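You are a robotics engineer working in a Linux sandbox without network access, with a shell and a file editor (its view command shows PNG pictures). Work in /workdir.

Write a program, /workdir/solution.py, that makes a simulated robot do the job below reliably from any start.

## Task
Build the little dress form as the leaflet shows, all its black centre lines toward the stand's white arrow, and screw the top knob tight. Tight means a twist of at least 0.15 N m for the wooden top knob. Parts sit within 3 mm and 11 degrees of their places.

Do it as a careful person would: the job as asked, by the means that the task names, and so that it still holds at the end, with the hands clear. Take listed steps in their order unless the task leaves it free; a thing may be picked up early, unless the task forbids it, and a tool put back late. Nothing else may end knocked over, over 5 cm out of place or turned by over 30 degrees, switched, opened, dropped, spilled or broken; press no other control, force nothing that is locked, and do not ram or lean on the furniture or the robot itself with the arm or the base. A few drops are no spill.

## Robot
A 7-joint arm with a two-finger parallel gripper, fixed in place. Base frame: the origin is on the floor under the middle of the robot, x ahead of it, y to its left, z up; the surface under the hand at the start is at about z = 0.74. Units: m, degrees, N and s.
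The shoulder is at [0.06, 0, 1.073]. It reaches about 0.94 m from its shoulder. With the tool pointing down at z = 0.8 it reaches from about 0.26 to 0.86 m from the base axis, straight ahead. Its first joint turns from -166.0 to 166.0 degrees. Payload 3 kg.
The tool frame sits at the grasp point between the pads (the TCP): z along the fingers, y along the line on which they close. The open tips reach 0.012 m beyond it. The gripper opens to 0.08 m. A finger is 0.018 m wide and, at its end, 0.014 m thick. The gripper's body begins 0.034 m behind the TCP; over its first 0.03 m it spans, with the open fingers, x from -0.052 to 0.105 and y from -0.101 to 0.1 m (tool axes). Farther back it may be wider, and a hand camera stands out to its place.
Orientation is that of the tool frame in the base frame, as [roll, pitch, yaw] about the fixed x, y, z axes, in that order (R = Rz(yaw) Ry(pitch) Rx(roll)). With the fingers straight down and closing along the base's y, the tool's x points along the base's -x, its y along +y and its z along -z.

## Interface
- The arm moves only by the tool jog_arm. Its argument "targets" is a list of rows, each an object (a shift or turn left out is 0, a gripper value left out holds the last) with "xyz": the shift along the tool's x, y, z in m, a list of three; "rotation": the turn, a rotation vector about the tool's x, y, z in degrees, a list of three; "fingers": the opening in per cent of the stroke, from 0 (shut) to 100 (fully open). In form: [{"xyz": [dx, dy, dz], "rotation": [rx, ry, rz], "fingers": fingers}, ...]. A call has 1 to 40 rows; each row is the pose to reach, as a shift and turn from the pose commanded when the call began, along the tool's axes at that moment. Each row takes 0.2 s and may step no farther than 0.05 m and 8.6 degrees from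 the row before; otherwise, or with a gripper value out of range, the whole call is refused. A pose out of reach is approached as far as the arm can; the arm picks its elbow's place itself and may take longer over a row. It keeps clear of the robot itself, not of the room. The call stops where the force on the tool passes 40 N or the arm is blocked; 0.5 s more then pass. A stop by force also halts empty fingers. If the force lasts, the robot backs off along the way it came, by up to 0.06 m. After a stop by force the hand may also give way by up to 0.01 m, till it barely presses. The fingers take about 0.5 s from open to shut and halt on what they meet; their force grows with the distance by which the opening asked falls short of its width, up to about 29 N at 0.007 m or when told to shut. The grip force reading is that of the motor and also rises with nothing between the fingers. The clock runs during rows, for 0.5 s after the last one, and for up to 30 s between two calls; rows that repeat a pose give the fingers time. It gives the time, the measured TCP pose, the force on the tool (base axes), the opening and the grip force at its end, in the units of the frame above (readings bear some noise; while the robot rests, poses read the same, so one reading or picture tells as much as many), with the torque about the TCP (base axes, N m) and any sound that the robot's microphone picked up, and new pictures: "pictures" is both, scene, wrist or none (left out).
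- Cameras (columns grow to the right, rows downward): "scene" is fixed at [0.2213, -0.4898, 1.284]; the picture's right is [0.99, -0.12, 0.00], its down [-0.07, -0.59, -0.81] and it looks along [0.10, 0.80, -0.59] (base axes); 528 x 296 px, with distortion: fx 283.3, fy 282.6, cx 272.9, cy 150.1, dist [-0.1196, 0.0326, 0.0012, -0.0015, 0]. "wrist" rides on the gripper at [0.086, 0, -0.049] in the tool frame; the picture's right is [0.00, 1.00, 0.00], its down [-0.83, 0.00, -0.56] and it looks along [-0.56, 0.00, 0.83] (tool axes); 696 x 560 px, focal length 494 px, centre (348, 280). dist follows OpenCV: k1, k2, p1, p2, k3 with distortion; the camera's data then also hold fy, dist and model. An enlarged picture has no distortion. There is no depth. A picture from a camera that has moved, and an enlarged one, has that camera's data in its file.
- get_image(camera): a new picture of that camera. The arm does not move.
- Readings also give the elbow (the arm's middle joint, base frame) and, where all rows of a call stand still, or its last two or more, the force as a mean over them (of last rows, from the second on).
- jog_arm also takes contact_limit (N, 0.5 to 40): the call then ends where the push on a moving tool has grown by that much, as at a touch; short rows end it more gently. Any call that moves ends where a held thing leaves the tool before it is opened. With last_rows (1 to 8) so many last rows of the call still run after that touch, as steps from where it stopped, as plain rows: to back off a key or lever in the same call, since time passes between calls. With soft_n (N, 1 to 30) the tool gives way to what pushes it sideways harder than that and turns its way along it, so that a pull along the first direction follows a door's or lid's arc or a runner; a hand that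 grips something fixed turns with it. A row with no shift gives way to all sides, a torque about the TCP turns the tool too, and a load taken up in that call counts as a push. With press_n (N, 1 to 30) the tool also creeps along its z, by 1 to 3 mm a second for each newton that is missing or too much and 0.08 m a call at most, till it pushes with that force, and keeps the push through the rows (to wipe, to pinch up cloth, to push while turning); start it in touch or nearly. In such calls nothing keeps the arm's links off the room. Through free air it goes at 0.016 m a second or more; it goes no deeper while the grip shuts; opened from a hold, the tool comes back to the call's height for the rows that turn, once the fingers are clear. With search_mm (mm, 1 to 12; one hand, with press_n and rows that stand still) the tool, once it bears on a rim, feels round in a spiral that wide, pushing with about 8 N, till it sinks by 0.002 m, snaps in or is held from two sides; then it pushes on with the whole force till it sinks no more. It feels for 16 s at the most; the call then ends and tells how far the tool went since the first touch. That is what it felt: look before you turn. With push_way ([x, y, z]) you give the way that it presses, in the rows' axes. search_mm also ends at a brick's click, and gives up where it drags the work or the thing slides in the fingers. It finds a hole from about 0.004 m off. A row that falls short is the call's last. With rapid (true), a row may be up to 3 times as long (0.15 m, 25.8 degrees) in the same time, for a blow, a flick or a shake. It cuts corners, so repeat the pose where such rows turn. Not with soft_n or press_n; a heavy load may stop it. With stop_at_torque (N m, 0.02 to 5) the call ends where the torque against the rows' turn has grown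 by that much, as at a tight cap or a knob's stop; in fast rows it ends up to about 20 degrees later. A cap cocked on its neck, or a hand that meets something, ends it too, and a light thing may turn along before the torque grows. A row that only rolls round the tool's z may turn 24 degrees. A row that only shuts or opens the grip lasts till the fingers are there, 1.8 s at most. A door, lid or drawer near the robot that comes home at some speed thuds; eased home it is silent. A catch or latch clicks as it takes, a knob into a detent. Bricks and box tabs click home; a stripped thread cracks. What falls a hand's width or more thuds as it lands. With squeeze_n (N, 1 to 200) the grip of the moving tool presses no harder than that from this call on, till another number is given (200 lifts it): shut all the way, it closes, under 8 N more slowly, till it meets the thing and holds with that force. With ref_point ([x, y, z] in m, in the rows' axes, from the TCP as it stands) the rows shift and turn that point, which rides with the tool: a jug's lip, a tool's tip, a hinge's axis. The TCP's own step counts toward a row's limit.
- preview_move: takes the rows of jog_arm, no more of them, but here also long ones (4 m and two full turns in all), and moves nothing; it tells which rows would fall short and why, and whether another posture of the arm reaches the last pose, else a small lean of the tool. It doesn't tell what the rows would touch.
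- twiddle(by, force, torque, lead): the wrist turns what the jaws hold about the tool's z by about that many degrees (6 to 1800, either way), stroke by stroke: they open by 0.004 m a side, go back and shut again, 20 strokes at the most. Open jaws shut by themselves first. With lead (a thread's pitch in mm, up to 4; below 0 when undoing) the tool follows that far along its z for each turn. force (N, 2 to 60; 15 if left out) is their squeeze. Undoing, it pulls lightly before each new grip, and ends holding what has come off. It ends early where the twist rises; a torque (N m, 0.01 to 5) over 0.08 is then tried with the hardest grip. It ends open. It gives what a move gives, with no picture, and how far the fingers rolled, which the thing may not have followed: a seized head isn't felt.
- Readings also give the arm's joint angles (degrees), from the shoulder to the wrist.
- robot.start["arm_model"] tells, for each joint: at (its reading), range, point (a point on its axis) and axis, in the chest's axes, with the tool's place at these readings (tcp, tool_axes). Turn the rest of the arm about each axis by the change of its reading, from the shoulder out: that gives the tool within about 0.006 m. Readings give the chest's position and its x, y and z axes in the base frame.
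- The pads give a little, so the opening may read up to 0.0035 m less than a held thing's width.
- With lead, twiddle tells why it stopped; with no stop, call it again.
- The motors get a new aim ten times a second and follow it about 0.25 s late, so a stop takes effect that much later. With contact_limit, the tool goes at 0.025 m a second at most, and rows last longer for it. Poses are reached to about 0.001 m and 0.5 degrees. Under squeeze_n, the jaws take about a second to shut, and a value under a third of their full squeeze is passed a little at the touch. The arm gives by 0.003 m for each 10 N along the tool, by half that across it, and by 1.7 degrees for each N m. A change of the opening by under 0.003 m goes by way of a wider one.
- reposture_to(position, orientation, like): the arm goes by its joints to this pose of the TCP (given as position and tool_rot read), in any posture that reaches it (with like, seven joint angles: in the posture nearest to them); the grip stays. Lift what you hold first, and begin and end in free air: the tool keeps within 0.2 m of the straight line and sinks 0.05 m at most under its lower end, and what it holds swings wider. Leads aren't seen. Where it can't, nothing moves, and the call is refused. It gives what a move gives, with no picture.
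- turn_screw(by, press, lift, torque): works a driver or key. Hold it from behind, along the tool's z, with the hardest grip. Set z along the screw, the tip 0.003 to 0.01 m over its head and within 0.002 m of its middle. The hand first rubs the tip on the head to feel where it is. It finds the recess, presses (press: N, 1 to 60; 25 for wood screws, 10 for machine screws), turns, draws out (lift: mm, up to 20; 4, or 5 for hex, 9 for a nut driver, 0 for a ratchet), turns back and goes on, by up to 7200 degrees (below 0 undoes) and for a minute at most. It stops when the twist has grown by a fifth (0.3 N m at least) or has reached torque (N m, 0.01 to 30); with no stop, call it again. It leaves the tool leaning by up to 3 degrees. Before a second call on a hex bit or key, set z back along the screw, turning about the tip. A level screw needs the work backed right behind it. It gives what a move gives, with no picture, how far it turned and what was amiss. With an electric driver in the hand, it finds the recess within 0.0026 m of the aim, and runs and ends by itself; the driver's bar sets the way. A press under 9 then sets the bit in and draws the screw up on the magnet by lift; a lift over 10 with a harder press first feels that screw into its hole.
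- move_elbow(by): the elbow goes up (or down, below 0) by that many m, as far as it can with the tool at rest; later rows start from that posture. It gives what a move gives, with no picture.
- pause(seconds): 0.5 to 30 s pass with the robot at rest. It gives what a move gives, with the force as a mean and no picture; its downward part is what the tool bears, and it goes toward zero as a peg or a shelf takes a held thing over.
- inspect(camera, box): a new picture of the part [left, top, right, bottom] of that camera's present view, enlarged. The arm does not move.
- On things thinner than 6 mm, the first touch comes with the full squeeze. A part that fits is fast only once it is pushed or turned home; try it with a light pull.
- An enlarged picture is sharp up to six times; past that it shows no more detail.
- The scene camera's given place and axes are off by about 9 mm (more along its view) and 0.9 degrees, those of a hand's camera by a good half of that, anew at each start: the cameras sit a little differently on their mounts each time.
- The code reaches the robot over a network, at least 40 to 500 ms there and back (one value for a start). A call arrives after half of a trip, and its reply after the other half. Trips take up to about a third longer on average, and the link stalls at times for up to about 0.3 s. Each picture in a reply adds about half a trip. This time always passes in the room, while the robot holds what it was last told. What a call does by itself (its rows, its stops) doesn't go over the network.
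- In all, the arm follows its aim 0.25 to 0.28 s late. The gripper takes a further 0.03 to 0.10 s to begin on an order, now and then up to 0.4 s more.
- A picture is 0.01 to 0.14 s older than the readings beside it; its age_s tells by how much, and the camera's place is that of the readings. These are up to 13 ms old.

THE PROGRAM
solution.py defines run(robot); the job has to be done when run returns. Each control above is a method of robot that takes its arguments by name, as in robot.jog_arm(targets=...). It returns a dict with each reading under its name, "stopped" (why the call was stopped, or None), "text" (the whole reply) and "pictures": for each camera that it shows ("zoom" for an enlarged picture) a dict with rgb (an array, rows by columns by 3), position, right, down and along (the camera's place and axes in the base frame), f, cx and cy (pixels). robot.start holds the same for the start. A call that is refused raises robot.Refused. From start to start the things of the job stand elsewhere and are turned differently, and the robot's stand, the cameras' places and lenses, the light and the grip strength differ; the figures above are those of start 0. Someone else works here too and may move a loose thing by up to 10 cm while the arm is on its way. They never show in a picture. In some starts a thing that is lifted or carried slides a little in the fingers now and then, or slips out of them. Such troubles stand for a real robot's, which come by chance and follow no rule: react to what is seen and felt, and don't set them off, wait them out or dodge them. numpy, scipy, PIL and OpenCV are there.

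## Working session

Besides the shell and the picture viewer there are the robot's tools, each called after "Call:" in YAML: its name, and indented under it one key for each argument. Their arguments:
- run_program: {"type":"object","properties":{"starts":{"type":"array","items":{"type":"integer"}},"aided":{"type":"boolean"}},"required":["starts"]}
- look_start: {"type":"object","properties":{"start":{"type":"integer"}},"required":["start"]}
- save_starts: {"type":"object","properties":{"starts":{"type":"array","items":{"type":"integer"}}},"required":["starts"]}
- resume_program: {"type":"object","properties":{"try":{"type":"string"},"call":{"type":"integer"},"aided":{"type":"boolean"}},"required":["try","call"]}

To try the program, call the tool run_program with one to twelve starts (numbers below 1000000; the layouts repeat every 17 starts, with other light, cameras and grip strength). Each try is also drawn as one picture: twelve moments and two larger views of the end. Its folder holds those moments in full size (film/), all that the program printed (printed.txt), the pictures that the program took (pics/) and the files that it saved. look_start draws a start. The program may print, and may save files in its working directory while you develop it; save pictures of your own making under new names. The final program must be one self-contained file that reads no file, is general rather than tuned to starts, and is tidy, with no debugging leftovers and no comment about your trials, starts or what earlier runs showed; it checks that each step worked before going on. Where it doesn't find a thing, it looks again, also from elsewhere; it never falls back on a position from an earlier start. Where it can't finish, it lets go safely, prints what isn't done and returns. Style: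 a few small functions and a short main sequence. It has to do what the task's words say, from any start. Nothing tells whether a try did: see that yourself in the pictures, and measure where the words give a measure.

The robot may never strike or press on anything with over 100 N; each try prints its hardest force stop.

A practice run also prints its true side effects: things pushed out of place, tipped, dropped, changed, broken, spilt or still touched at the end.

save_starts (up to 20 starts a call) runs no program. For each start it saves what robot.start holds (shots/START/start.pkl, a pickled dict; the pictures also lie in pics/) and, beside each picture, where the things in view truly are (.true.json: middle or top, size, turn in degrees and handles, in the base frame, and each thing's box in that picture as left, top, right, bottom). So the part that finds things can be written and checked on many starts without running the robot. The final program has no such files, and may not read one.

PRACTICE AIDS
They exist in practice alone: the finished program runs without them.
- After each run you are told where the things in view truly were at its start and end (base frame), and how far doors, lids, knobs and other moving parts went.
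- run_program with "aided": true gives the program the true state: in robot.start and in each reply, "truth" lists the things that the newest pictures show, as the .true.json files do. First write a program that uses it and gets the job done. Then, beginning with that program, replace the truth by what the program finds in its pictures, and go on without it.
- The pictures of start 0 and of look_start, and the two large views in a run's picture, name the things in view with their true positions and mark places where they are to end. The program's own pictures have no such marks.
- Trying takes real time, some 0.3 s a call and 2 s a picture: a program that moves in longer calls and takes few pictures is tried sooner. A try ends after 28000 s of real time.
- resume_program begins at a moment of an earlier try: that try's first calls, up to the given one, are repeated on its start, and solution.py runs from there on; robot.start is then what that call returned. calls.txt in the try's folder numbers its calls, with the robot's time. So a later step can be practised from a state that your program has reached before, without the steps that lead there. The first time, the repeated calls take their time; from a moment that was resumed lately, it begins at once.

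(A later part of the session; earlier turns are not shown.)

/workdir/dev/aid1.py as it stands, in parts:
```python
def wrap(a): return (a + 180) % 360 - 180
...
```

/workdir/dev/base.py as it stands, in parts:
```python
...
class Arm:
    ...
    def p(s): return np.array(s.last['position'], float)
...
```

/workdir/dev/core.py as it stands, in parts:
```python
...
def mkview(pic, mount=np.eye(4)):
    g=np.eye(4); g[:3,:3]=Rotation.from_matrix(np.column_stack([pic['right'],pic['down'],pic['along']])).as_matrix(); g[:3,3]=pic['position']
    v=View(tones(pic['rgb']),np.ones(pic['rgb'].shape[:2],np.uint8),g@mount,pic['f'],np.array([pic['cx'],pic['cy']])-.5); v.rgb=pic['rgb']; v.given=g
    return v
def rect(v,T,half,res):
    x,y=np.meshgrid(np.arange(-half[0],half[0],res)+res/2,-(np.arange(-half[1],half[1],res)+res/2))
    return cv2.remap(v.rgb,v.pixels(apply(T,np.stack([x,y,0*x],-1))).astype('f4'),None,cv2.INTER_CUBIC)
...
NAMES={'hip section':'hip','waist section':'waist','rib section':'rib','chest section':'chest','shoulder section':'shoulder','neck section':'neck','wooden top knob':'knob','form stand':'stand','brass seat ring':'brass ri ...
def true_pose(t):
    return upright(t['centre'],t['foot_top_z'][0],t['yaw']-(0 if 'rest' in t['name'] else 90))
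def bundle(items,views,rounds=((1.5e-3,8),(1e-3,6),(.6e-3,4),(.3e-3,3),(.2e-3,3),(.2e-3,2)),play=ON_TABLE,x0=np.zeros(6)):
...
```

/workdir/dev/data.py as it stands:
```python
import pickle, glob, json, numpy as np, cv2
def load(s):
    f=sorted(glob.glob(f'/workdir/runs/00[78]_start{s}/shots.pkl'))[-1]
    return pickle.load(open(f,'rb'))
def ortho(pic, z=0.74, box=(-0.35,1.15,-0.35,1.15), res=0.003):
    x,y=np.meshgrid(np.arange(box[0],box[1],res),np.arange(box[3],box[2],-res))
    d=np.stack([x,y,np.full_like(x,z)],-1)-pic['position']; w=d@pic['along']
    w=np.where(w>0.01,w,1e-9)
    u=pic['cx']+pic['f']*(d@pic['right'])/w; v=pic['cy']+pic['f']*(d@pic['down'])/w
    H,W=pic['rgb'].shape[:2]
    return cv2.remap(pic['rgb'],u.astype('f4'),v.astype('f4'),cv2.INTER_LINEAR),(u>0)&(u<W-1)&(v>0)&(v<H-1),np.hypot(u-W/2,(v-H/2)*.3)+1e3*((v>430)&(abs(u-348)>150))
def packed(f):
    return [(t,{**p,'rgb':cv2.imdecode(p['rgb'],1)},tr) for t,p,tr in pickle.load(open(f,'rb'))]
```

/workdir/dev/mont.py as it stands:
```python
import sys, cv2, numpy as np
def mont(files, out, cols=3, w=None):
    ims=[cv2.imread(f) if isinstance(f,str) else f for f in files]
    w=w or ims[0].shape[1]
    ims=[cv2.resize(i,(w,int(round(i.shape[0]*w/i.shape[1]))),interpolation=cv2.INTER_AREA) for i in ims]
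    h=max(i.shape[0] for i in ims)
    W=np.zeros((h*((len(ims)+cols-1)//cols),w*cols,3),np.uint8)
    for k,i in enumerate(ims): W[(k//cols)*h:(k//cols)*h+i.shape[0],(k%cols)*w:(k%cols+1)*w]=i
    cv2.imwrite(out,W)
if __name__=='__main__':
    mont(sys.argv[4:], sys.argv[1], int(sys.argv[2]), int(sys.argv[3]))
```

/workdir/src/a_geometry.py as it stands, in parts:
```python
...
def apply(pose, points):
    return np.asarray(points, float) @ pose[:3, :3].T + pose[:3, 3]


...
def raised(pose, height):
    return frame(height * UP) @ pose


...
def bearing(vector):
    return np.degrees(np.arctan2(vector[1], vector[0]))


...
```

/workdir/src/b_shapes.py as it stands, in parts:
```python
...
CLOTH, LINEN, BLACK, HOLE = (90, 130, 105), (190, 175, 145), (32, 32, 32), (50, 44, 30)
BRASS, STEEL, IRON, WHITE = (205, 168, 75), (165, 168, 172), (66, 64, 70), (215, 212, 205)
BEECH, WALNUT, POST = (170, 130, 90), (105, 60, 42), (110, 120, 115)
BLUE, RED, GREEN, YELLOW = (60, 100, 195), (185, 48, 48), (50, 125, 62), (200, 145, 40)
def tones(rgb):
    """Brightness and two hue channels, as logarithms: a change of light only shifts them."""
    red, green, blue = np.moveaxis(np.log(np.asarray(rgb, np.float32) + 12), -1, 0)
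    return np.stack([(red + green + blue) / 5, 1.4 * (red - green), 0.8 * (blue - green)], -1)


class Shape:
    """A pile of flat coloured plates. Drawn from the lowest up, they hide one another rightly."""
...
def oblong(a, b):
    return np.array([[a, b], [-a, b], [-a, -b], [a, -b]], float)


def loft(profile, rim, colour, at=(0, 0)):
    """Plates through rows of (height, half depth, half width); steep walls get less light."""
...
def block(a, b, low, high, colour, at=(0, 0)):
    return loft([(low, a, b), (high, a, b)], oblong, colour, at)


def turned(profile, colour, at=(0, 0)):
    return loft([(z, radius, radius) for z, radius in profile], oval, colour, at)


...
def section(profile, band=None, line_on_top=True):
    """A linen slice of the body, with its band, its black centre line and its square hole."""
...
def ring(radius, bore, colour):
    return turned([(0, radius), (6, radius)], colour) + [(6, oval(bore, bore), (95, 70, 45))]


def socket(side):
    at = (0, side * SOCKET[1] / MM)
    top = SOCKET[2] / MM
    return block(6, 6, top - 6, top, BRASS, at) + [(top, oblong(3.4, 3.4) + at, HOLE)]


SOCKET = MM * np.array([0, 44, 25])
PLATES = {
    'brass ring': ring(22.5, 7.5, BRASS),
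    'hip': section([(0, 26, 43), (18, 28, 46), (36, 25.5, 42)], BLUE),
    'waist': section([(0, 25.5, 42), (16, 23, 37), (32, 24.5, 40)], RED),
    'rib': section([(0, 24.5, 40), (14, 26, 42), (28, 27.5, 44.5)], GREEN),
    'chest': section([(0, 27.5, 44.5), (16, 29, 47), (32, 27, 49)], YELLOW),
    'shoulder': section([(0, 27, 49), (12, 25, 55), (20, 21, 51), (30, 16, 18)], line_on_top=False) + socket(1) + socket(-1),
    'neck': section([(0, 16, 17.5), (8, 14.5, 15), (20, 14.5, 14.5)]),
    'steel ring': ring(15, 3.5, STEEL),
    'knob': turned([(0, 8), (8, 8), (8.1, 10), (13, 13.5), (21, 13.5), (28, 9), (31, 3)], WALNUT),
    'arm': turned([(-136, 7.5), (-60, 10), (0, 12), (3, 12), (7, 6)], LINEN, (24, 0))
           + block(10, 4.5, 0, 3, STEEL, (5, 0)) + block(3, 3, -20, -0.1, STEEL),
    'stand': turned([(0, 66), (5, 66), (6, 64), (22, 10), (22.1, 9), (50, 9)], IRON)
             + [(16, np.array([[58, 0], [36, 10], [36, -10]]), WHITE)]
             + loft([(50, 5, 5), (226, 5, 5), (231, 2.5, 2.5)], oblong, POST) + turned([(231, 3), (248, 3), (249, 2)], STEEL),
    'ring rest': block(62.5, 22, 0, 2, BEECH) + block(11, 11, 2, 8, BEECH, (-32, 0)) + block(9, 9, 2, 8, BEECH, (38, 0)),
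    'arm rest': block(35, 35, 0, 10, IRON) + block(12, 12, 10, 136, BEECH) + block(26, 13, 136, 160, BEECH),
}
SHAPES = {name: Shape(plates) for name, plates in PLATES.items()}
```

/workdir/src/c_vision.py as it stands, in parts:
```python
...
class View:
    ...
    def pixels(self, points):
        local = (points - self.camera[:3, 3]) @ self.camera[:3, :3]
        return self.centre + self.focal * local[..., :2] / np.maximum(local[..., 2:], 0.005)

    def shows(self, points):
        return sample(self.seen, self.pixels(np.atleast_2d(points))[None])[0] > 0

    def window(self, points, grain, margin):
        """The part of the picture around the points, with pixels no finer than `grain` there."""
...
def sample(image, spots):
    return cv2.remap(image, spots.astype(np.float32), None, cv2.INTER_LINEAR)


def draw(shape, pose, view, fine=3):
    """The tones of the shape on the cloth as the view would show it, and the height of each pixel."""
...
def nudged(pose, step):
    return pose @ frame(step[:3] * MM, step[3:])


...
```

Call:
run_program:
  starts: [0]
  aided: true

```text
start 0: the program ran to its end; ended at 144 s after 84 calls; force stops 0; side effects: none; picture: runs/011_start0/film.png
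truly, at the start (base frame, m): form stand middle [0.352, 0.226, 0.864], turned 20.0 degrees; brass seat ring middle [0.578, 0.187, 0.751], turned 129.0 degrees; hip section middle [0.341, 0.42, 0.758], turned -126.0 degrees; waist section middle [0.496, 0.074, 0.756], turned 51.0 degrees; rib section middle [0.197, 0.374, 0.754], turned -42.0 degrees; chest section middle [0.674, -0.053, 0.756], turned -64.0 degrees; shoulder section middle [0.495, 0.336, 0.755], turned 92.0 degrees; neck section middle [0.437, 0.451, 0.75], turned -36.0 degrees; steel neck ring middle [0.623, 0.133, 0.751], turned 129.0 degrees; padded arm middle [0.732, 0.202, 0.835], turned -48.0 degrees; padded arm middle [0.691, 0.248, 0.835], turned 132.0 degrees; wooden top knob middle [0.205, 0.529, 0.755], turned 86.0 degrees; ring rest middle [0.599, 0.162, 0.744], turned -51.0 degrees; arm rest middle [0.711, 0.225, 0.82], turned -48.0 degrees
truly, at the end (base frame, m): form stand middle [0.352, 0.226, 0.864], turned 20.0 degrees; brass seat ring middle [0.578, 0.187, 0.751], turned 129.0 degrees; hip section middle [0.341, 0.42, 0.758], turned -126.0 degrees; waist section middle [0.496, 0.074, 0.756], turned 51.0 degrees; rib section middle [0.197, 0.374, 0.754], turned -42.0 degrees; chest section middle [0.674, -0.053, 0.756], turned -64.0 degrees; shoulder section middle [0.495, 0.336, 0.755], turned 92.0 degrees; neck section middle [0.437, 0.451, 0.75], turned -36.0 degrees; steel neck ring middle [0.623, 0.133, 0.751], turned 129.0 degrees; padded arm middle [0.728, 0.206, 0.856], turned -47.0 degrees; padded arm middle [0.689, 0.248, 0.835], turned 137.0 degrees; wooden top knob middle [0.205, 0.529, 0.755], turned 86.0 degrees; arm rest middle [0.712, 0.227, 0.82], turned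 -43.0 degrees; ring rest middle [0.599, 0.162, 0.744], turned -51.0 degrees
 0.202, 0.835], -48.0, 3), ([0.691, 0.248, 0.835], 132.0, 3)]
   settle 2 [ 0.3  0.4 -0.4]
at [([0.732, 0.202, 0.835], -48.0, 3), ([0.691, 0.248, 0.835], 132.0, 3)]
t=21.6 p=[0.7384, 0.1948, 0.8942] rot=[179.8, 15.2, 131.3] F=[-0.5, -0.1, -0.4] M=[-0.02, 0.0, 0.02] gap=0.0226 g=29.0 stop=None
grip [([0.732, 0.202, 0.835], -48.0, 3), ([0.691, 0.248, 0.835], 132.0, 3)]
t=25.9 p=[0.7393, 0.1946, 0.9442] rot=[-179.9, 14.8, 130.9] F=[0.1, 0.3, -0.8] M=[-0.01, -0.02, -0.01] gap=0.0226 g=28.8 stop=None
lift [([0.733, 0.202, 0.886], -49.0, 3), ([0.691, 0.248, 0.835], 132.0, 3)]
t: 32.7
position: [0.7393, 0.1946, 0.9444]
tool_rot: [-179.9, 14.8, 130.9]
contact_force: [-0.3, 0.7, -0.2]
mean force: [0.04, -0.1, -0.34]
moment: [-0.01, 0.03, -0.03]
finger_gap: 0.0226
grasp_force: 28.9
joint angles: [21.4, 32.5, -3.4, 93.0, -15.7, 50.0, 77.4]
elbow: [0.2834, 0.086, 1.2958]
chest position: [0.0, -0.0001, 1.073]
chest axes: [[1.0, 0.0, 0.0], [0.0, 1.0, 0.0], [0.0, 0.0, 1.0]]
   settle 2 [ 0.1 -0.1  0.2]
(0, 0) 0 down 0.0001 [-1.0, -0.1, 0.1] True
in [([0.732, 0.202, 0.836], -49.0, 3), ([0.691, 0.248, 0.835], 132.0, 3)]
   settle 2 [ 0.2 -0.7 -0.7]
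(0.001, 0) 0 down -0.0001 [-0.5, 0.1, 0.3] True
in [([0.732, 0.202, 0.835], -48.0, 3), ([0.691, 0.248, 0.835], 132.0, 3)]
   settle 2 [ 0.2 -0.2 -0.3]
(0, 0.002) 0 down 0.0219 [0.4, -0.5, -0.9] True
  search [ 2.1 -0.7  9.6] [0.6, -1.9, 1.4] stopped in row 3: it sank and bears again, or is held from two sides; the commanded pose is now the measured one
in [([0.73, 0.206, 0.847], -47.0, 10), ([0.692, 0.248, 0.835], 132.0, 3)]
   settle 2 [-0.2  0.1 -0.1]
(-0.002, 0.002) 0 down 0.0198 [0.4, 0.0, 0.6] True
  search [-0.2  6.5 10.7] [2.4, -0.9, 2.9] None
in [([0.728, 0.211, 0.848], -45.0, 8), ([0.688, 0.251, 0.836], 135.0, 5)]
   settle 2 [ 0.2  0.7 -0.4]
(0, 0) 6 down 0.0206 [0.5, -1.9, -0.2] True
  search [ 4.3  2.5 11. ] [0.7, 0.9, 1.1] stopped in row 3: it sank and bears again, or is held from two sides; the commanded pose is now the measured one
in [([0.729, 0.21, 0.849], -42.0, 12), ([0.69, 0.248, 0.836], 136.0, 3)]
   settle 2 [ 0.  -0.5  0.5]
(0.001, 0.001) 11 down 0.0183 [1.7, -1.0, 0.7] True
  search [ 6.7  5.5 12.4] [-0.7, 0.4, 0.4] stopped in row 3: it sank and bears again, or is held from two sides; the commanded pose is now the measured one
in [([0.731, 0.211, 0.851], -37.0, 12), ([0.69, 0.248, 0.836], 137.0, 3)]
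   settle 2 [-0.7  0.3  0. ]
after [([0.728, 0.206, 0.856], -47.0, 13), ([0.689, 0.248, 0.835], 137.0, 3)]
```

```bash
cd /workdir; python3 - <<'E'
import sys; sys.path.insert(0,'dev')
from data import *; from mont import mont
S=packed('runs/011_start0/shots.pkl')
print([(i,t) for i,(t,p,_) in enumerate(S)])
mont([S[i][1]['rgb'][:,:,::-1].copy() for i in (0,1,3,4,5,7)]+['runs/011_start0/held.png'],'m.png',4,490)
E
```

```text
[(0, 'pre'), (1, 'at'), (2, 'grip'), (3, 'lift'), (4, 'liftz'), (5, 'in'), (6, 'in'), (7, 'in'), (8, 'in'), (9, 'in'), (10, 'in'), (11, 'after')]
```

View /workdir/m.png

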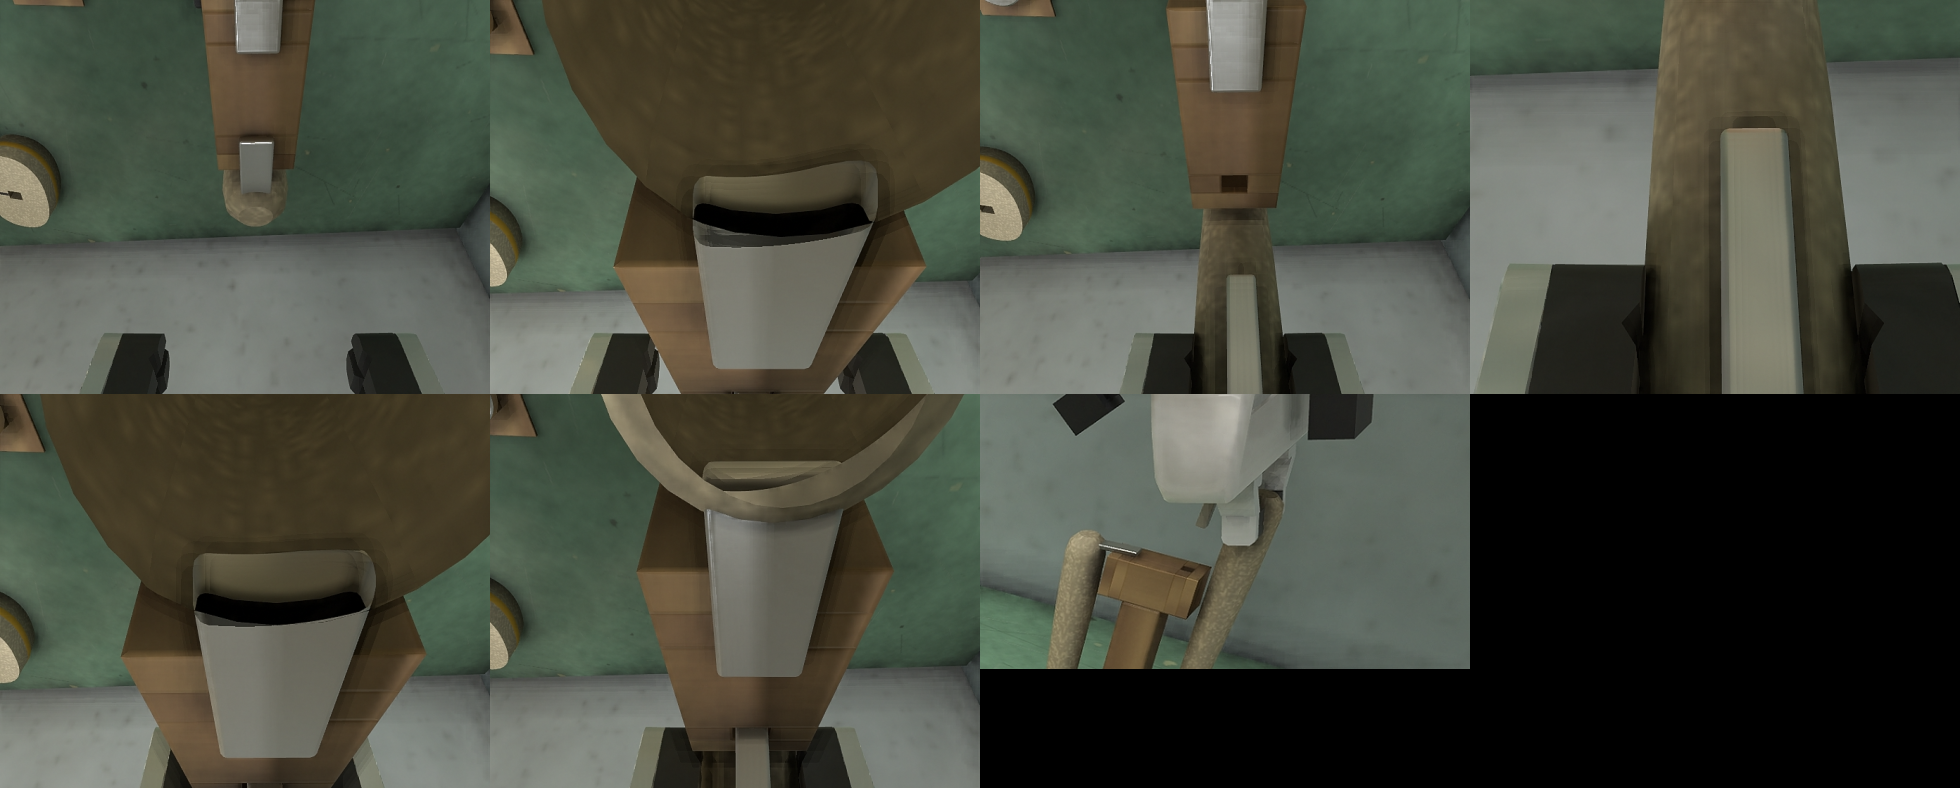

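```bash
cd /workdir && python3 - <<'E'
import re
s=open('src/b_shapes.py').read()
a=s.index('def socket'); 
s=s[:a]+'''def socket(side):
    at = (0, side * SOCKET[1] / MM)
    top = SOCKET[2] / MM
    return block(6.2, 6.2, top - 8, top, BRASS, at) + [(top, oblong(3.5, 3.5) + at, HOLE)]


SOCKET = MM * np.array([0, 43, 25])
PLATES = {
    'brass ring': ring(22.5, 7.5, BRASS),
    'hip': section([(0, 27, 44), (18, 28, 46), (36, 25.5, 42)], BLUE),
    'waist': section([(0, 25.5, 42), (16, 24, 39), (32, 24.5, 40)], RED),
    'rib': section([(0, 24.5, 40), (14, 26, 42), (28, 27.5, 44.5)], GREEN),
    'chest': section([(0, 27.5, 44.5), (16, 29, 48), (32, 27, 49)], YELLOW),
    'shoulder': section([(0, 27, 49), (6, 26, 50), (13, 24, 55), (18, 22, 53), (24, 18, 38), (30, 14, 18)], line_on_top=False) + socket(1) + socket(-1),
    'neck': section([(0, 16, 17.5), (8, 14.5, 15), (20, 14.5, 14.5)]),
    'steel ring': ring(15, 3.5, STEEL),
    'knob': turned([(0, 8), (10, 8), (14, 13.5), (23.5, 13.5), (28.5, 9), (31, 2)], WALNUT),
    'arm': turned([(-136, 6.5), (-70, 9.5), (-10, 12), (0, 11), (7, 6)], LINEN, (25, 0))
           + block(11, 4.8, 0.5, 3.5, STEEL, (7, 0)) + block(3, 3, -20, 0.4, STEEL),
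    'stand': turned([(0, 66), (5, 66), (6, 64), (22, 10), (22.1, 9), (50, 9)], IRON)
             + [(16, np.array([[58, 0], [36, 10], [36, -10]]), WHITE)]
             + loft([(50, 5, 5), (226, 5, 5), (231, 2.5, 2.5)], oblong, POST) + turned([(231, 3), (248, 3), (249, 2)], STEEL),
    'ring rest': block(62.5, 22, 0, 2, BEECH) + block(11, 11, 2, 8, BEECH, (-32, 0)) + block(11, 11, 2, 8, BEECH, (37.5, 0)),
    'arm rest': block(35, 35, 0, 10, IRON) + block(12, 12, 10, 132, BEECH) + block(26.5, 12, 132, 160, BEECH),
}
SHAPES = {name: Shape(plates) for name, plates in PLATES.items()}
'''
open('src/b_shapes.py','w').write(s)
E
cat > dev/m3.py <<'E'
exec(open('dev/core.py').read())
ims=[]
for s in range(17,34):
    sh,T=load(s); V=[mkview(o['pictures']['wrist']) for _,o in sh]
    h=np.concatenate([cv2.GaussianBlur(v.image,(0,0),1.2)[::4,::4].reshape(-1,3) for v in V[:3]])
    c=np.percentile(h[:,1],15); g=h[h[:,1]<c+.15]
    hist=np.histogram(h[:,1],np.arange(-.7,.31,.05))[0]
    print(s,round(c,2),np.percentile(g[:,2],[1,50,99]).round(2),' '.join(f'{int(1000*k/len(h)):3d}' for k in hist))
    x,y=np.meshgrid(np.arange(-.45,1.15,.004),np.arange(1.15,-.45,-.004)); P=np.stack([x,y,0*x+.745],-1)
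    free=np.zeros(x.shape,bool); seen=free.copy()
    for v in V:
        t=sample(cv2.GaussianBlur(v.image,(0,0),1.2),v.pixels(P)); ok=sample(v.seen,v.pixels(P))>0
        free|=ok&(t[...,1]<c+.2)&(t[...,2]<.1); seen|=ok
    im=np.dstack([seen*90,seen*90+free*120,seen*90]).astype('u1'); cv2.circle(im,(int(.51/.004),int(1.15/.004)),200,(0,0,255)); ims.append(im)
mont(ims,'m.png',5)
E
python3 dev/m3.py
```

```text
17 -0.29 [-0.19 -0.17  0.19]   0   0   0   0   0   0  10 108 257 163  17  23  14  98 132  41  25  38   8   6
18 -0.18 [-0.17 -0.14 -0.1 ]   0   0   0   0   0   0   0   0   5  69 186  84  10   6  24 154  49  23 129  58
19 -0.26 [-0.18 -0.15 -0.12]   0   0   0   0   0   0   0  35 178 174  24   6   6  71 140  40  41 110  17  14
20 -0.27 [-0.14 -0.12 -0.03]   0   0   0   0   0   0   3  54 181 222  42  20  10  71 153  51  27  64  14   8
21 -0.24 [-0.16 -0.14 -0.05]   0   0   0   0   0   0   0  13  94 235  87  14  12  18 170 152  35  56  37  11
22 -0.18 [-0.22 -0.2  -0.16]   0   0   0   0   0   0   0   0   1  66 208 127  15   7  47 122  61  33  96  50
23 -0.29 [-0.17 -0.14 -0.06]   0   0   0   0   0   0   2 105 247 106  12   8  67 122  53  37  89  29  12   8
24 -0.2 [-0.22 -0.19  0.2 ]   0   0   0   0   0   0   0   1  29 136 261 102  13  11  34 149  50  30  63  22
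25 -0.15 [-0.23 -0.21  0.13]   0   0   0   0   0   0   0   0   0  20 123 268  67   8   8  23 129  53  29  89
26 -0.25 [-0.2  -0.17  0.22]   0   0   0   0   0   0   0  20 112 260 131  12  12  23 103  98  31  49  41  11
27 -0.23 [-0.2  -0.17 -0.13]   0   0   0   0   0   0   0   7  71 189 123  11   5  20 154  70  19  98  60  14
28 -0.25 [-0.22 -0.19  0.21]   0   0   0   0   0   0   0  12 122 254 137  15  22  37 117 116  45  30  27   8
29 -0.25 [-0.15 -0.13 -0.04]   0   0   0   0   0   0   0  15 143 223  58  13   7  71 174  33  28  89  28  10
30 -0.21 [-0.19 -0.16 -0.07]   0   0   0   0   0   0   0   0  25 175 193  31  13  24 160 102  37  38  79  12
31 -0.23 [-0.24 -0.21  0.19]   0   0   0   0   0   0   0   5  71 214 206  31  12  17  98 109  39  38  48  11
32 -0.26 [-0.18 -0.16 -0.07]   0   0   0   0   0   0   0  33 181 206  33  12  10  87 135  37  42  85  13  11
33 -0.29 [-0.18 -0.16  0.24]   0   0   0   0   0   0   9 115 249 149  16  18  18  91 152  45  30  33  10   8
```

View /workdir/m.png

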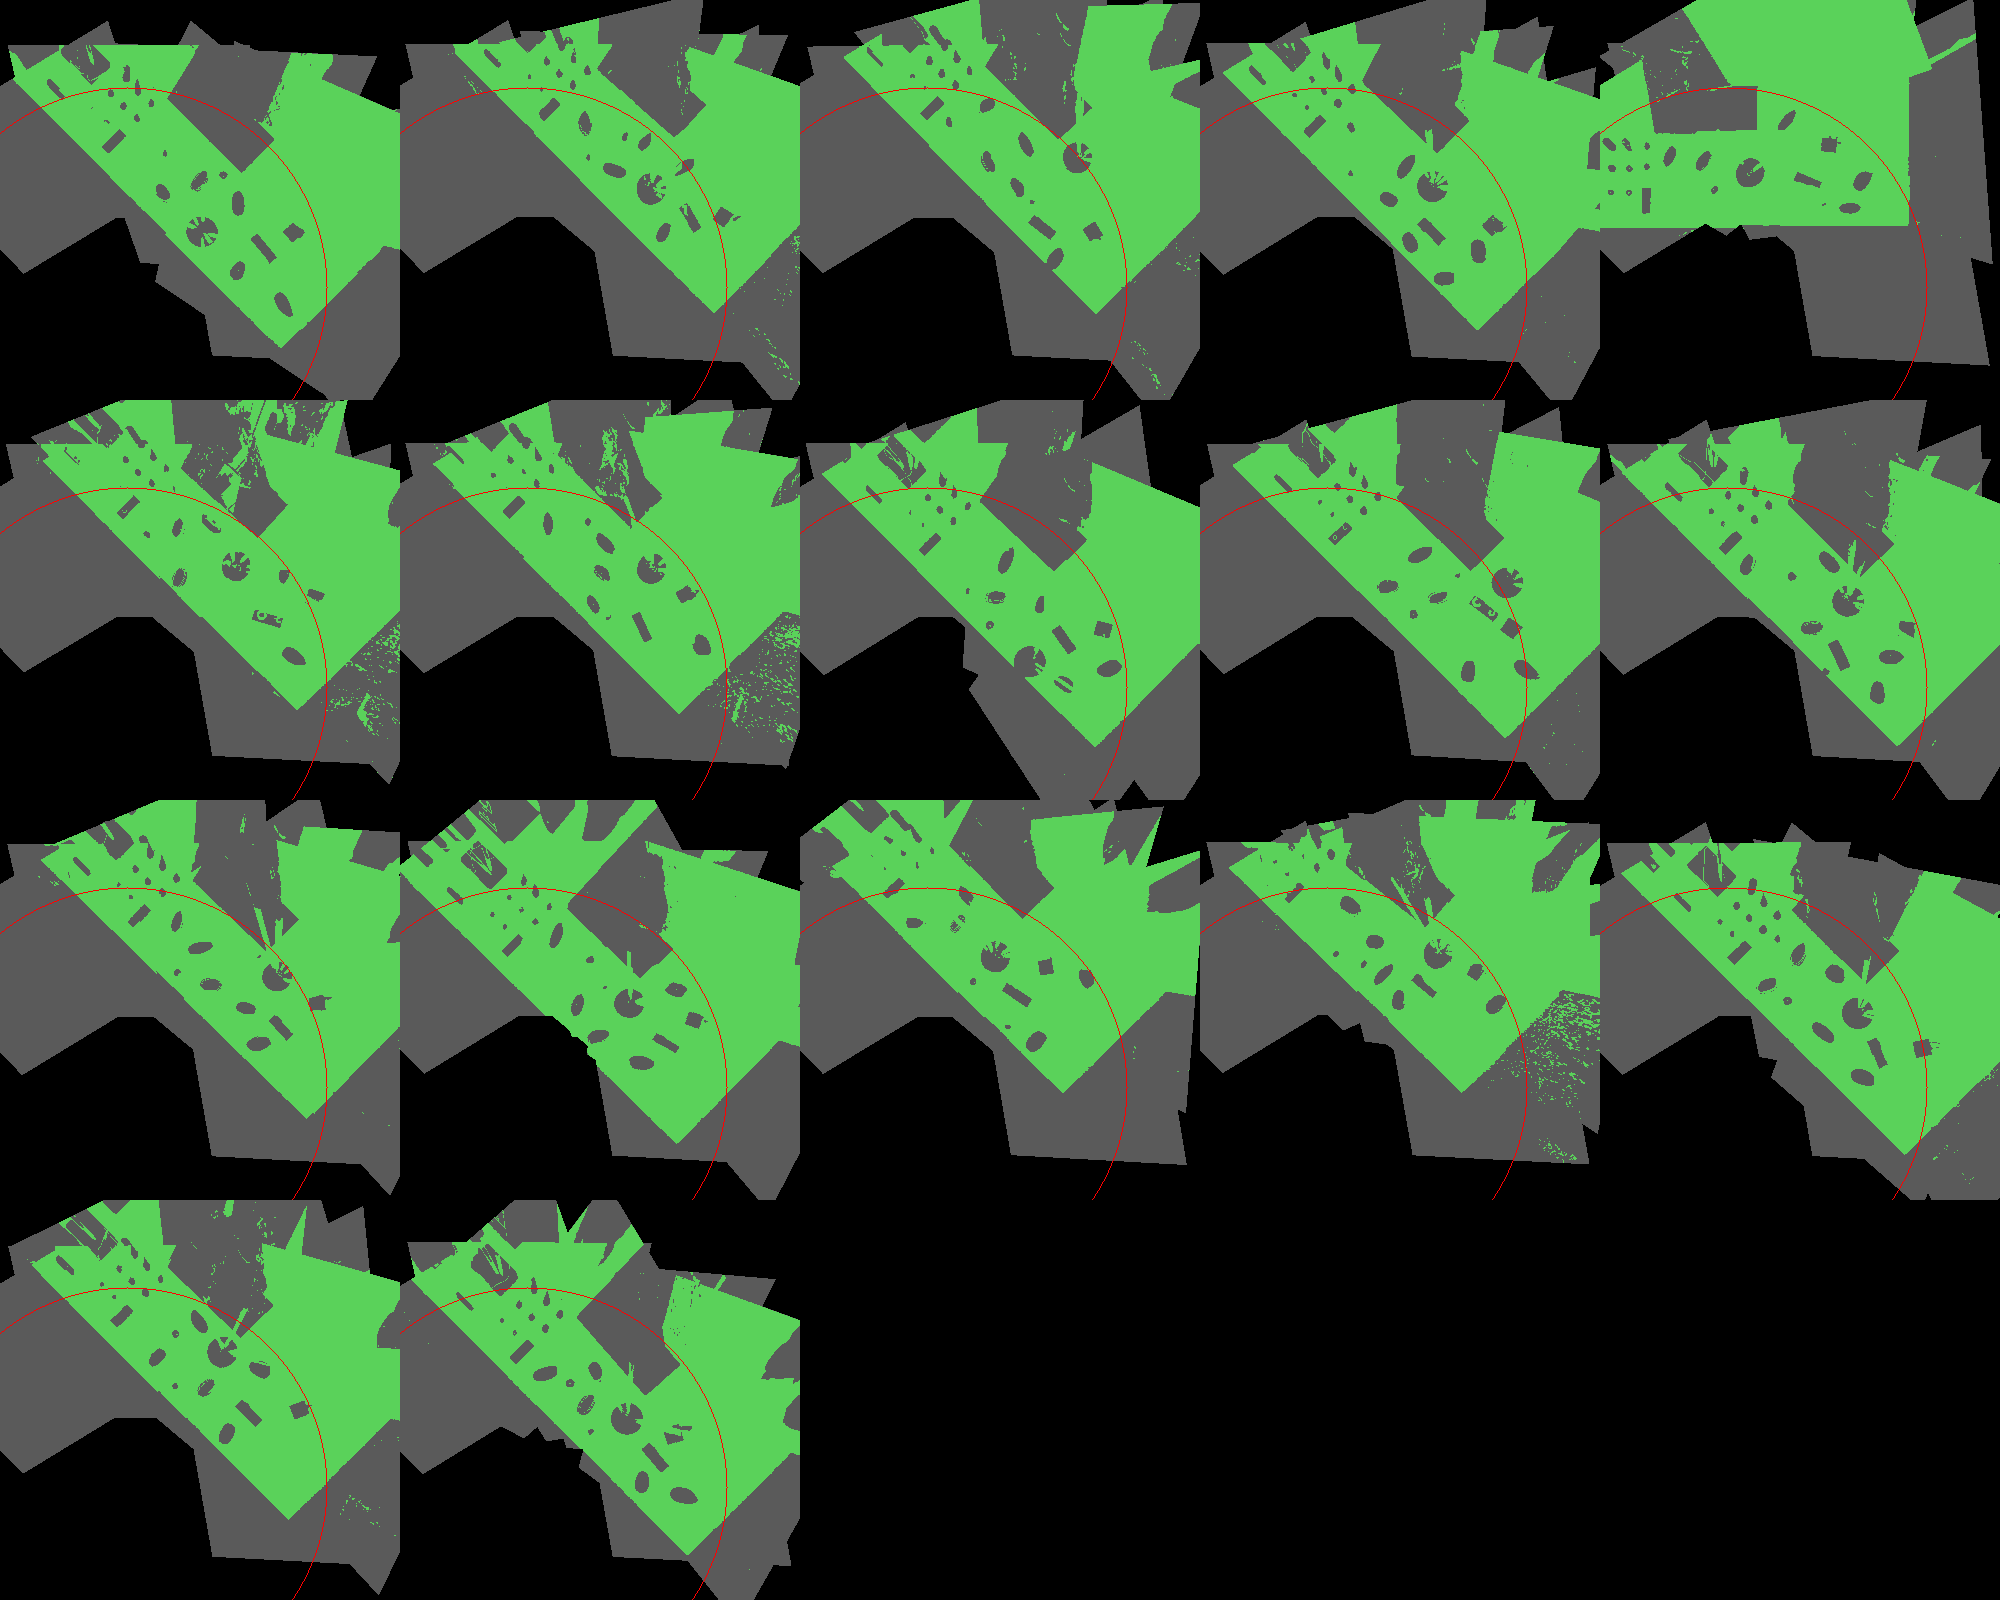

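```bash
cd /workdir && cat > dev/m4.py <<'E'
exec(open('dev/core.py').read())
from multiprocessing import Pool
def one(s):
    sh,T=load(s); V=[mkview(o['pictures']['wrist']) for _,o in sh]
    for v in V: v.seen[420:,:190]=0; v.seen[420:,500:]=0
    N=[k for k in NAMES if 'rest' not in k]
    items=[(SHAPES[NAMES[k]],true_pose(T[k])) for k in N]
    x,Ts,a=bundle(items,V,rounds=((1.5e-3,8),(1e-3,5),(.6e-3,3),(.3e-3,2)))
    E=np.array([[*(1000*(P[:2,3]-t[:2,3])),wrap(bearing(P[:,0])-bearing(t[:,0]))] for P,(_,t) in zip(Ts,items)])
    print(s,x.round(1),'off',E[:,:2].mean(0).round(1),'sd',E[:,:2].std(0).round(1),'yaw',E[[0,1,2,3,4,5,7],2].round(0),np.round(a,2),flush=True)
    return s,(x,dict(zip([NAMES[k] for k in N],Ts)))
with Pool(2) as p: R=dict(p.map(one,range(17,34)))
pickle.dump(R,open('dev/cal.pkl','wb'))
E
export OMP_NUM_THREADS=1 OPENBLAS_NUM_THREADS=1; time python3 dev/m4.py
```

```text
20 [-3.1  0.9 -1.3 -0.3  0.7 -0. ] off [-0.6 -0.1] sd [1.7 1.5] yaw [-0. -0. -0. -0.  0.  2. -3.] [0.77 0.79 0.7  0.73 0.63 0.8  0.74 0.52 0.42 0.19]
17 [ 3.5 -0.5  3.2  0.5  0.1  0.2] off [-0.6 -0.7] sd [2.1 1.5] yaw [-0.  0. -0.  0. -0.  1. -1.] [0.75 0.84 0.76 0.78 0.67 0.77 0.75 0.45 0.45 0.15]
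21 [-2.6  4.  10.9 -0.2 -0.4 -0.4] off [0.9 0.5] sd [0.3 0.5] yaw [ 0. -0.  1.  0.  0.  9. -2.] [0.76 0.84 0.78 0.78 0.69 0.64 0.78 0.43 0.4  0.28]
18 [ 3.   0.9  5.4 -0.3  0.1  0.2] off [0.2 0.3] sd [0.3 0.4] yaw [-0. -0. -0. -0. -0.  2. -1.] [0.79 0.8  0.65 0.7  0.6  0.75 0.77 0.52 0.46 0.25]
22 [-5.8 -4.   0.7  0.1 -0.2 -0.3] off [-0.6 -0.8] sd [0.3 0.6] yaw [-0.  0.  1. -0. -0.  1.  3.] [0.77 0.73 0.74 0.74 0.62 0.78 0.72 0.43 0.38 0.19]
19 [5.9 4.  5.1 0.1 0.1 0.1] off [ 0.3 -0.6] sd [2.9 0.4] yaw [ 0. -0.  0.  0. -0.  2. -1.] [0.8  0.79 0.8  0.73 0.64 0.83 0.78 0.49 0.41 0.15]
26 [ 1.3 -0.1 -3.3  0.3 -0.1  0.1] off [-0.  -1.1] sd [1.9 2.1] yaw [-0.  1. -1.  0. -1.  0. -1.] [0.79 0.84 0.74 0.75 0.69 0.78 0.74 0.49 0.42 0.2 ]
23 [ 0.4  3.4 11.3  0.2  0.4  0.3] off [-0.1  0.1] sd [1.7 0.9] yaw [-0. -0. -0.  0. -0. -0.  2.] [0.79 0.81 0.79 0.77 0.65 0.8  0.82 0.45 0.42 0.15]
24 [ 0.9  0.5  5.6 -0.4 -0.2  0. ] off [-0.9 -1. ] sd [0.3 0.3] yaw [ 0.  0. -0.  0.  0.  0.  3.] [0.79 0.74 0.75 0.79 0.64 0.82 0.8  0.46 0.46 0.28]
27 [ 1.1 -1.2 -9.2  0.3 -0.3  0.6] off [ 0.7 -1.2] sd [0.7 1.6] yaw [-0. -0. -0.  1.  0.  0.  1.] [0.81 0.78 0.75 0.77 0.63 0.81 0.75 0.47 0.42 0.14]
28 [ 0.6  5.4 -0.  -0.3 -0.7  0.3] off [0.9 1.1] sd [0.5 0.3] yaw [-0.  0.  1.  0.  0. -1.  3.] [0.79 0.8  0.76 0.76 0.66 0.8  0.75 0.48 0.44 0.27]
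25 [-0.3 -3.9 -3.  -0.2  0.2 -0.1] off [-0.3 -0. ] sd [0.6 0.4] yaw [-0. -0. -0.  0.  0. -0. -2.] [0.77 0.8  0.74 0.75 0.65 0.8  0.75 0.49 0.45 0.26]
32 [-2.2 -1.2 -8.6  0.3  0.2 -0.1] off [ 0.1 -0.4] sd [1.6 1.5] yaw [ 0. -0.  1.  1.  0.  0.  1.] [0.8  0.74 0.73 0.72 0.67 0.79 0.77 0.49 0.52 0.15]
29 [ 2.  -4.6  0.2  0.2 -0.6 -0.4] off [ 0.  -1.4] sd [0.6 3. ] yaw [-0.  0.  0.  0.  0.  0.  3.] [0.76 0.72 0.8  0.78 0.62 0.8  0.79 0.48 0.41 0.14]
33 [ 0.3  1.6  2.4  0.2 -0.1 -0.2] off [0.7 0.4] sd [0.5 0.2] yaw [-0.  0. -0. -0. -0.  0.  1.] [0.82 0.83 0.79 0.79 0.66 0.82 0.8  0.48 0.42 0.31]
30 [  0.1  -3.  -16.3  -0.2  -0.3   0.8] off [-0.6  0.3] sd [0.4 0.3] yaw [-1.  0. -0.  0. -0.  0.  2.] [0.81 0.79 0.76 0.78 0.61 0.76 0.79 0.48 0.45 0.29]
31 [-2.2  1.4 -1.8  0.   0.   0. ] off [ 0.8 -0.7] sd [0.5 0.6] yaw [ 0.  0. -1.  0. -0.  0. -2.] [0.77 0.76 0.76 0.75 0.62 0.78 0.76 0.53 0.44 0.31]
real	1m54.917s
user	3m29.160s
sys	0m2.348s
```

```bash
cd /workdir && cat > dev/m5.py <<'E'
exec(open('dev/core.py').read())
R=pickle.load(open('dev/cal.pkl','rb')); ims=[]; acc={}
for s in range(17,34):
    sh,T=load(s); x,P=R[s]; V=[mkview(o['pictures']['wrist'],nudged(np.eye(4),x)) for _,o in sh]
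    for v in V: v.seen[420:,:190]=0; v.seen[420:,500:]=0
    h=np.concatenate([cv2.GaussianBlur(v.image,(0,0),1.2)[::4,::4].reshape(-1,3) for v in V[:3]]); c=np.median(h[h[:,1]<np.percentile(h[:,1],15)+.05],0)
    t=true_pose(T['ring rest']); k=0
    for v in V:
        if v.shows(apply(t,SHAPES['ring rest'].points)).all() and k<3: ims.append(rect(v,raised(t,.014),(.07,.03),.0005)[:,:,::-1].copy()); k+=1
    ims+=[ims[-1]*0]*(3-k)
    P['ring rest']=t; P['arm rest']=true_pose(T['arm rest'])
    for n,p in P.items():
        for v in V:
            if not v.shows(apply(p,SHAPES[n].points)).all(): continue
            w=v.window(apply(p,SHAPES[n].points),1e-4,8); d,hh=draw(SHAPES[n],p,w)
            gy,gx=np.gradient(cv2.GaussianBlur(d,(0,0),.7),axis=(0,1)); flat=(gx**2+gy**2).sum(2)<.04**2
            bg=np.median(w.image[hh<=-1],0); key=np.round(d*[3,4,4]).astype(int)
            for u in np.unique(key[flat&(hh>-1)],axis=0):
                m=flat&(hh>-1)&(key==u).all(2)
                if m.sum()>3: acc.setdefault((n,tuple(u.tolist())),[]).append(np.r_[d[m].mean(0)-tones(CLOTH),np.median(w.image[m],0)-[bg[0],c[1],c[2]],m.sum()])
for k,a in sorted(acc.items()):
    a=np.array(a)
    if len(a)>15: print(k[0],len(a),int(a[:,6].mean()),'model',a[:,:3].mean(0).round(2),'real',np.median(a[:,3:6],0).round(2),'sd',a[:,3:6].std(0).round(2))
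mont(ims,'m.png',6)
E
python3 dev/m5.py
```

```text
arm rest 49 90 model [-0.45  0.5   0.21] real [-0.61  0.11  0.03] sd [0.16 0.06 0.03]
arm rest 49 3342 model [-0.25  0.5   0.22] real [-0.15  0.26  0.13] sd [0.06 0.01 0.01]
arm rest 49 3884 model [-0.13  0.8  -0.1 ] real [-0.17  0.5  -0.13] sd [0.13 0.06 0.04]
arm rest 49 2192 model [ 0.09  0.81 -0.11] real [ 0.16  0.52 -0.07] sd [0.05 0.01 0.01]
brass ring 29 25 model [-0.08  0.72 -0.4 ] real [-0.38  0.65 -0.48] sd [0.07 0.14 0.1 ]
brass ring 82 139 model [-0.24  0.84 -0.14] real [-0.08  0.52 -0.05] sd [0.08 0.05 0.07]
brass ring 82 1374 model [ 0.14  0.72 -0.43] real [ 0.19  0.47 -0.26] sd [0.2  0.11 0.13]
chest 29 9 model [-0.59  0.46  0.15] real [-0.36  0.39 -0.03] sd [0.12 0.05 0.08]
chest 42 50 model [-0.49  0.61 -0.08] real [-0.28  0.41 -0.06] sd [0.13 0.02 0.03]
chest 34 12 model [-0.22  0.87 -0.67] real [-0.15  0.52 -0.39] sd [0.13 0.04 0.11]
chest 42 3831 model [0.23 0.57 0.02] real [ 0.35  0.35 -0.  ] sd [0.02 0.02 0.01]
hip 44 11 model [-0.6   0.46  0.15] real [-0.34  0.35  0.03] sd [0.11 0.04 0.06]
hip 49 71 model [-0.49  0.61 -0.08] real [-0.44  0.42 -0.09] sd [0.11 0.03 0.02]
hip 41 15 model [-0.19 -0.12  0.63] real [-0.39 -0.05  0.41] sd [0.08 0.13 0.07]
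hip 49 4034 model [0.22 0.57 0.02] real [0.32 0.35 0.01] sd [0.05 0.01 0.01]
knob 27 11 model [-0.54  1.08 -0.04] real [-0.59  0.47 -0.06] sd [0.08 0.07 0.02]
knob 44 101 model [-0.46  1.1  -0.05] real [-0.53  0.59 -0.09] sd [0.06 0.06 0.02]
knob 59 523 model [-0.3   1.14 -0.07] real [-0.22  0.72 -0.07] sd [0.04 0.02 0.01]
neck 28 9 model [-0.59  0.46  0.15] real [-0.33  0.32  0.02] sd [0.24 0.04 0.06]
neck 65 66 model [-0.49  0.61 -0.08] real [-0.47  0.39 -0.07] sd [0.07 0.06 0.03]
neck 65 628 model [0.17 0.57 0.02] real [0.27 0.34 0.  ] sd [0.18 0.01 0.01]
rib 37 8 model [-0.43 -0.56 -0.3 ] real [-0.56 -0.13 -0.22] sd [0.08 0.19 0.05]
rib 47 8 model [-0.6   0.46  0.15] real [-0.35  0.37 -0.01] sd [0.1  0.04 0.06]
rib 54 59 model [-0.49  0.61 -0.08] real [-0.46  0.43 -0.08] sd [0.1  0.04 0.03]
rib 54 3548 model [0.24 0.57 0.02] real [0.33 0.35 0.01] sd [0.03 0.03 0.01]
ring rest 55 60 model [-0.12  0.8  -0.1 ] real [ 0.21  0.48 -0.22] sd [0.24 0.11 0.15]
ring rest 55 4453 model [ 0.09  0.81 -0.11] real [ 0.12  0.49 -0.08] sd [0.04 0.02 0.03]
shoulder 35 10 model [-0.58  0.47  0.15] real [-0.59  0.34  0.  ] sd [0.13 0.05 0.07]
shoulder 77 104 model [-0.49  0.61 -0.08] real [-0.48  0.44 -0.12] sd [0.09 0.03 0.03]
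shoulder 77 173 model [-0.04  0.57  0.02] real [-0.11  0.34 -0.02] sd [0.05 0.02 0.01]
shoulder 77 3706 model [0.21 0.57 0.02] real [0.28 0.35 0.  ] sd [0.03 0.01 0.01]
shoulder 71 22 model [ 0.14  0.72 -0.43] real [ 0.36  0.32 -0.1 ] sd [0.16 0.09 0.11]
stand 46 210 model [-0.45  0.5   0.21] real [-0.74  0.24  0.11] sd [0.15 0.02 0.01]
stand 46 16825 model [-0.24  0.48  0.2 ] real [-0.22  0.26  0.13] sd [0.05 0.01 0.  ]
stand 46 284 model [0.05 0.44 0.17] real [-0.06  0.27  0.11] sd [0.13 0.02 0.01]
stand 46 160 model [0.37 0.48 0.13] real [0.47 0.27 0.11] sd [0.07 0.03 0.03]
steel ring 61 14 model [-0.24  0.84 -0.14] real [-0.04  0.28  0.09] sd [0.33 0.09 0.07]
steel ring 73 586 model [0.24 0.44 0.17] real [0.23 0.26 0.11] sd [0.14 0.03 0.02]
waist 34 10 model [-0.6   0.46  0.15] real [-0.31  0.35  0.02] sd [0.07 0.04 0.06]
waist 44 61 model [-0.49  0.61 -0.08] real [-0.39  0.42 -0.08] sd [0.14 0.06 0.03]
waist 29 7 model [-0.36  2.04  0.15] real [-0.43  1.25 -0.04] sd [0.12 0.21 0.03]
waist 44 3248 model [0.22 0.57 0.02] real [0.34 0.35 0.  ] sd [0.07 0.02 0.01]
```

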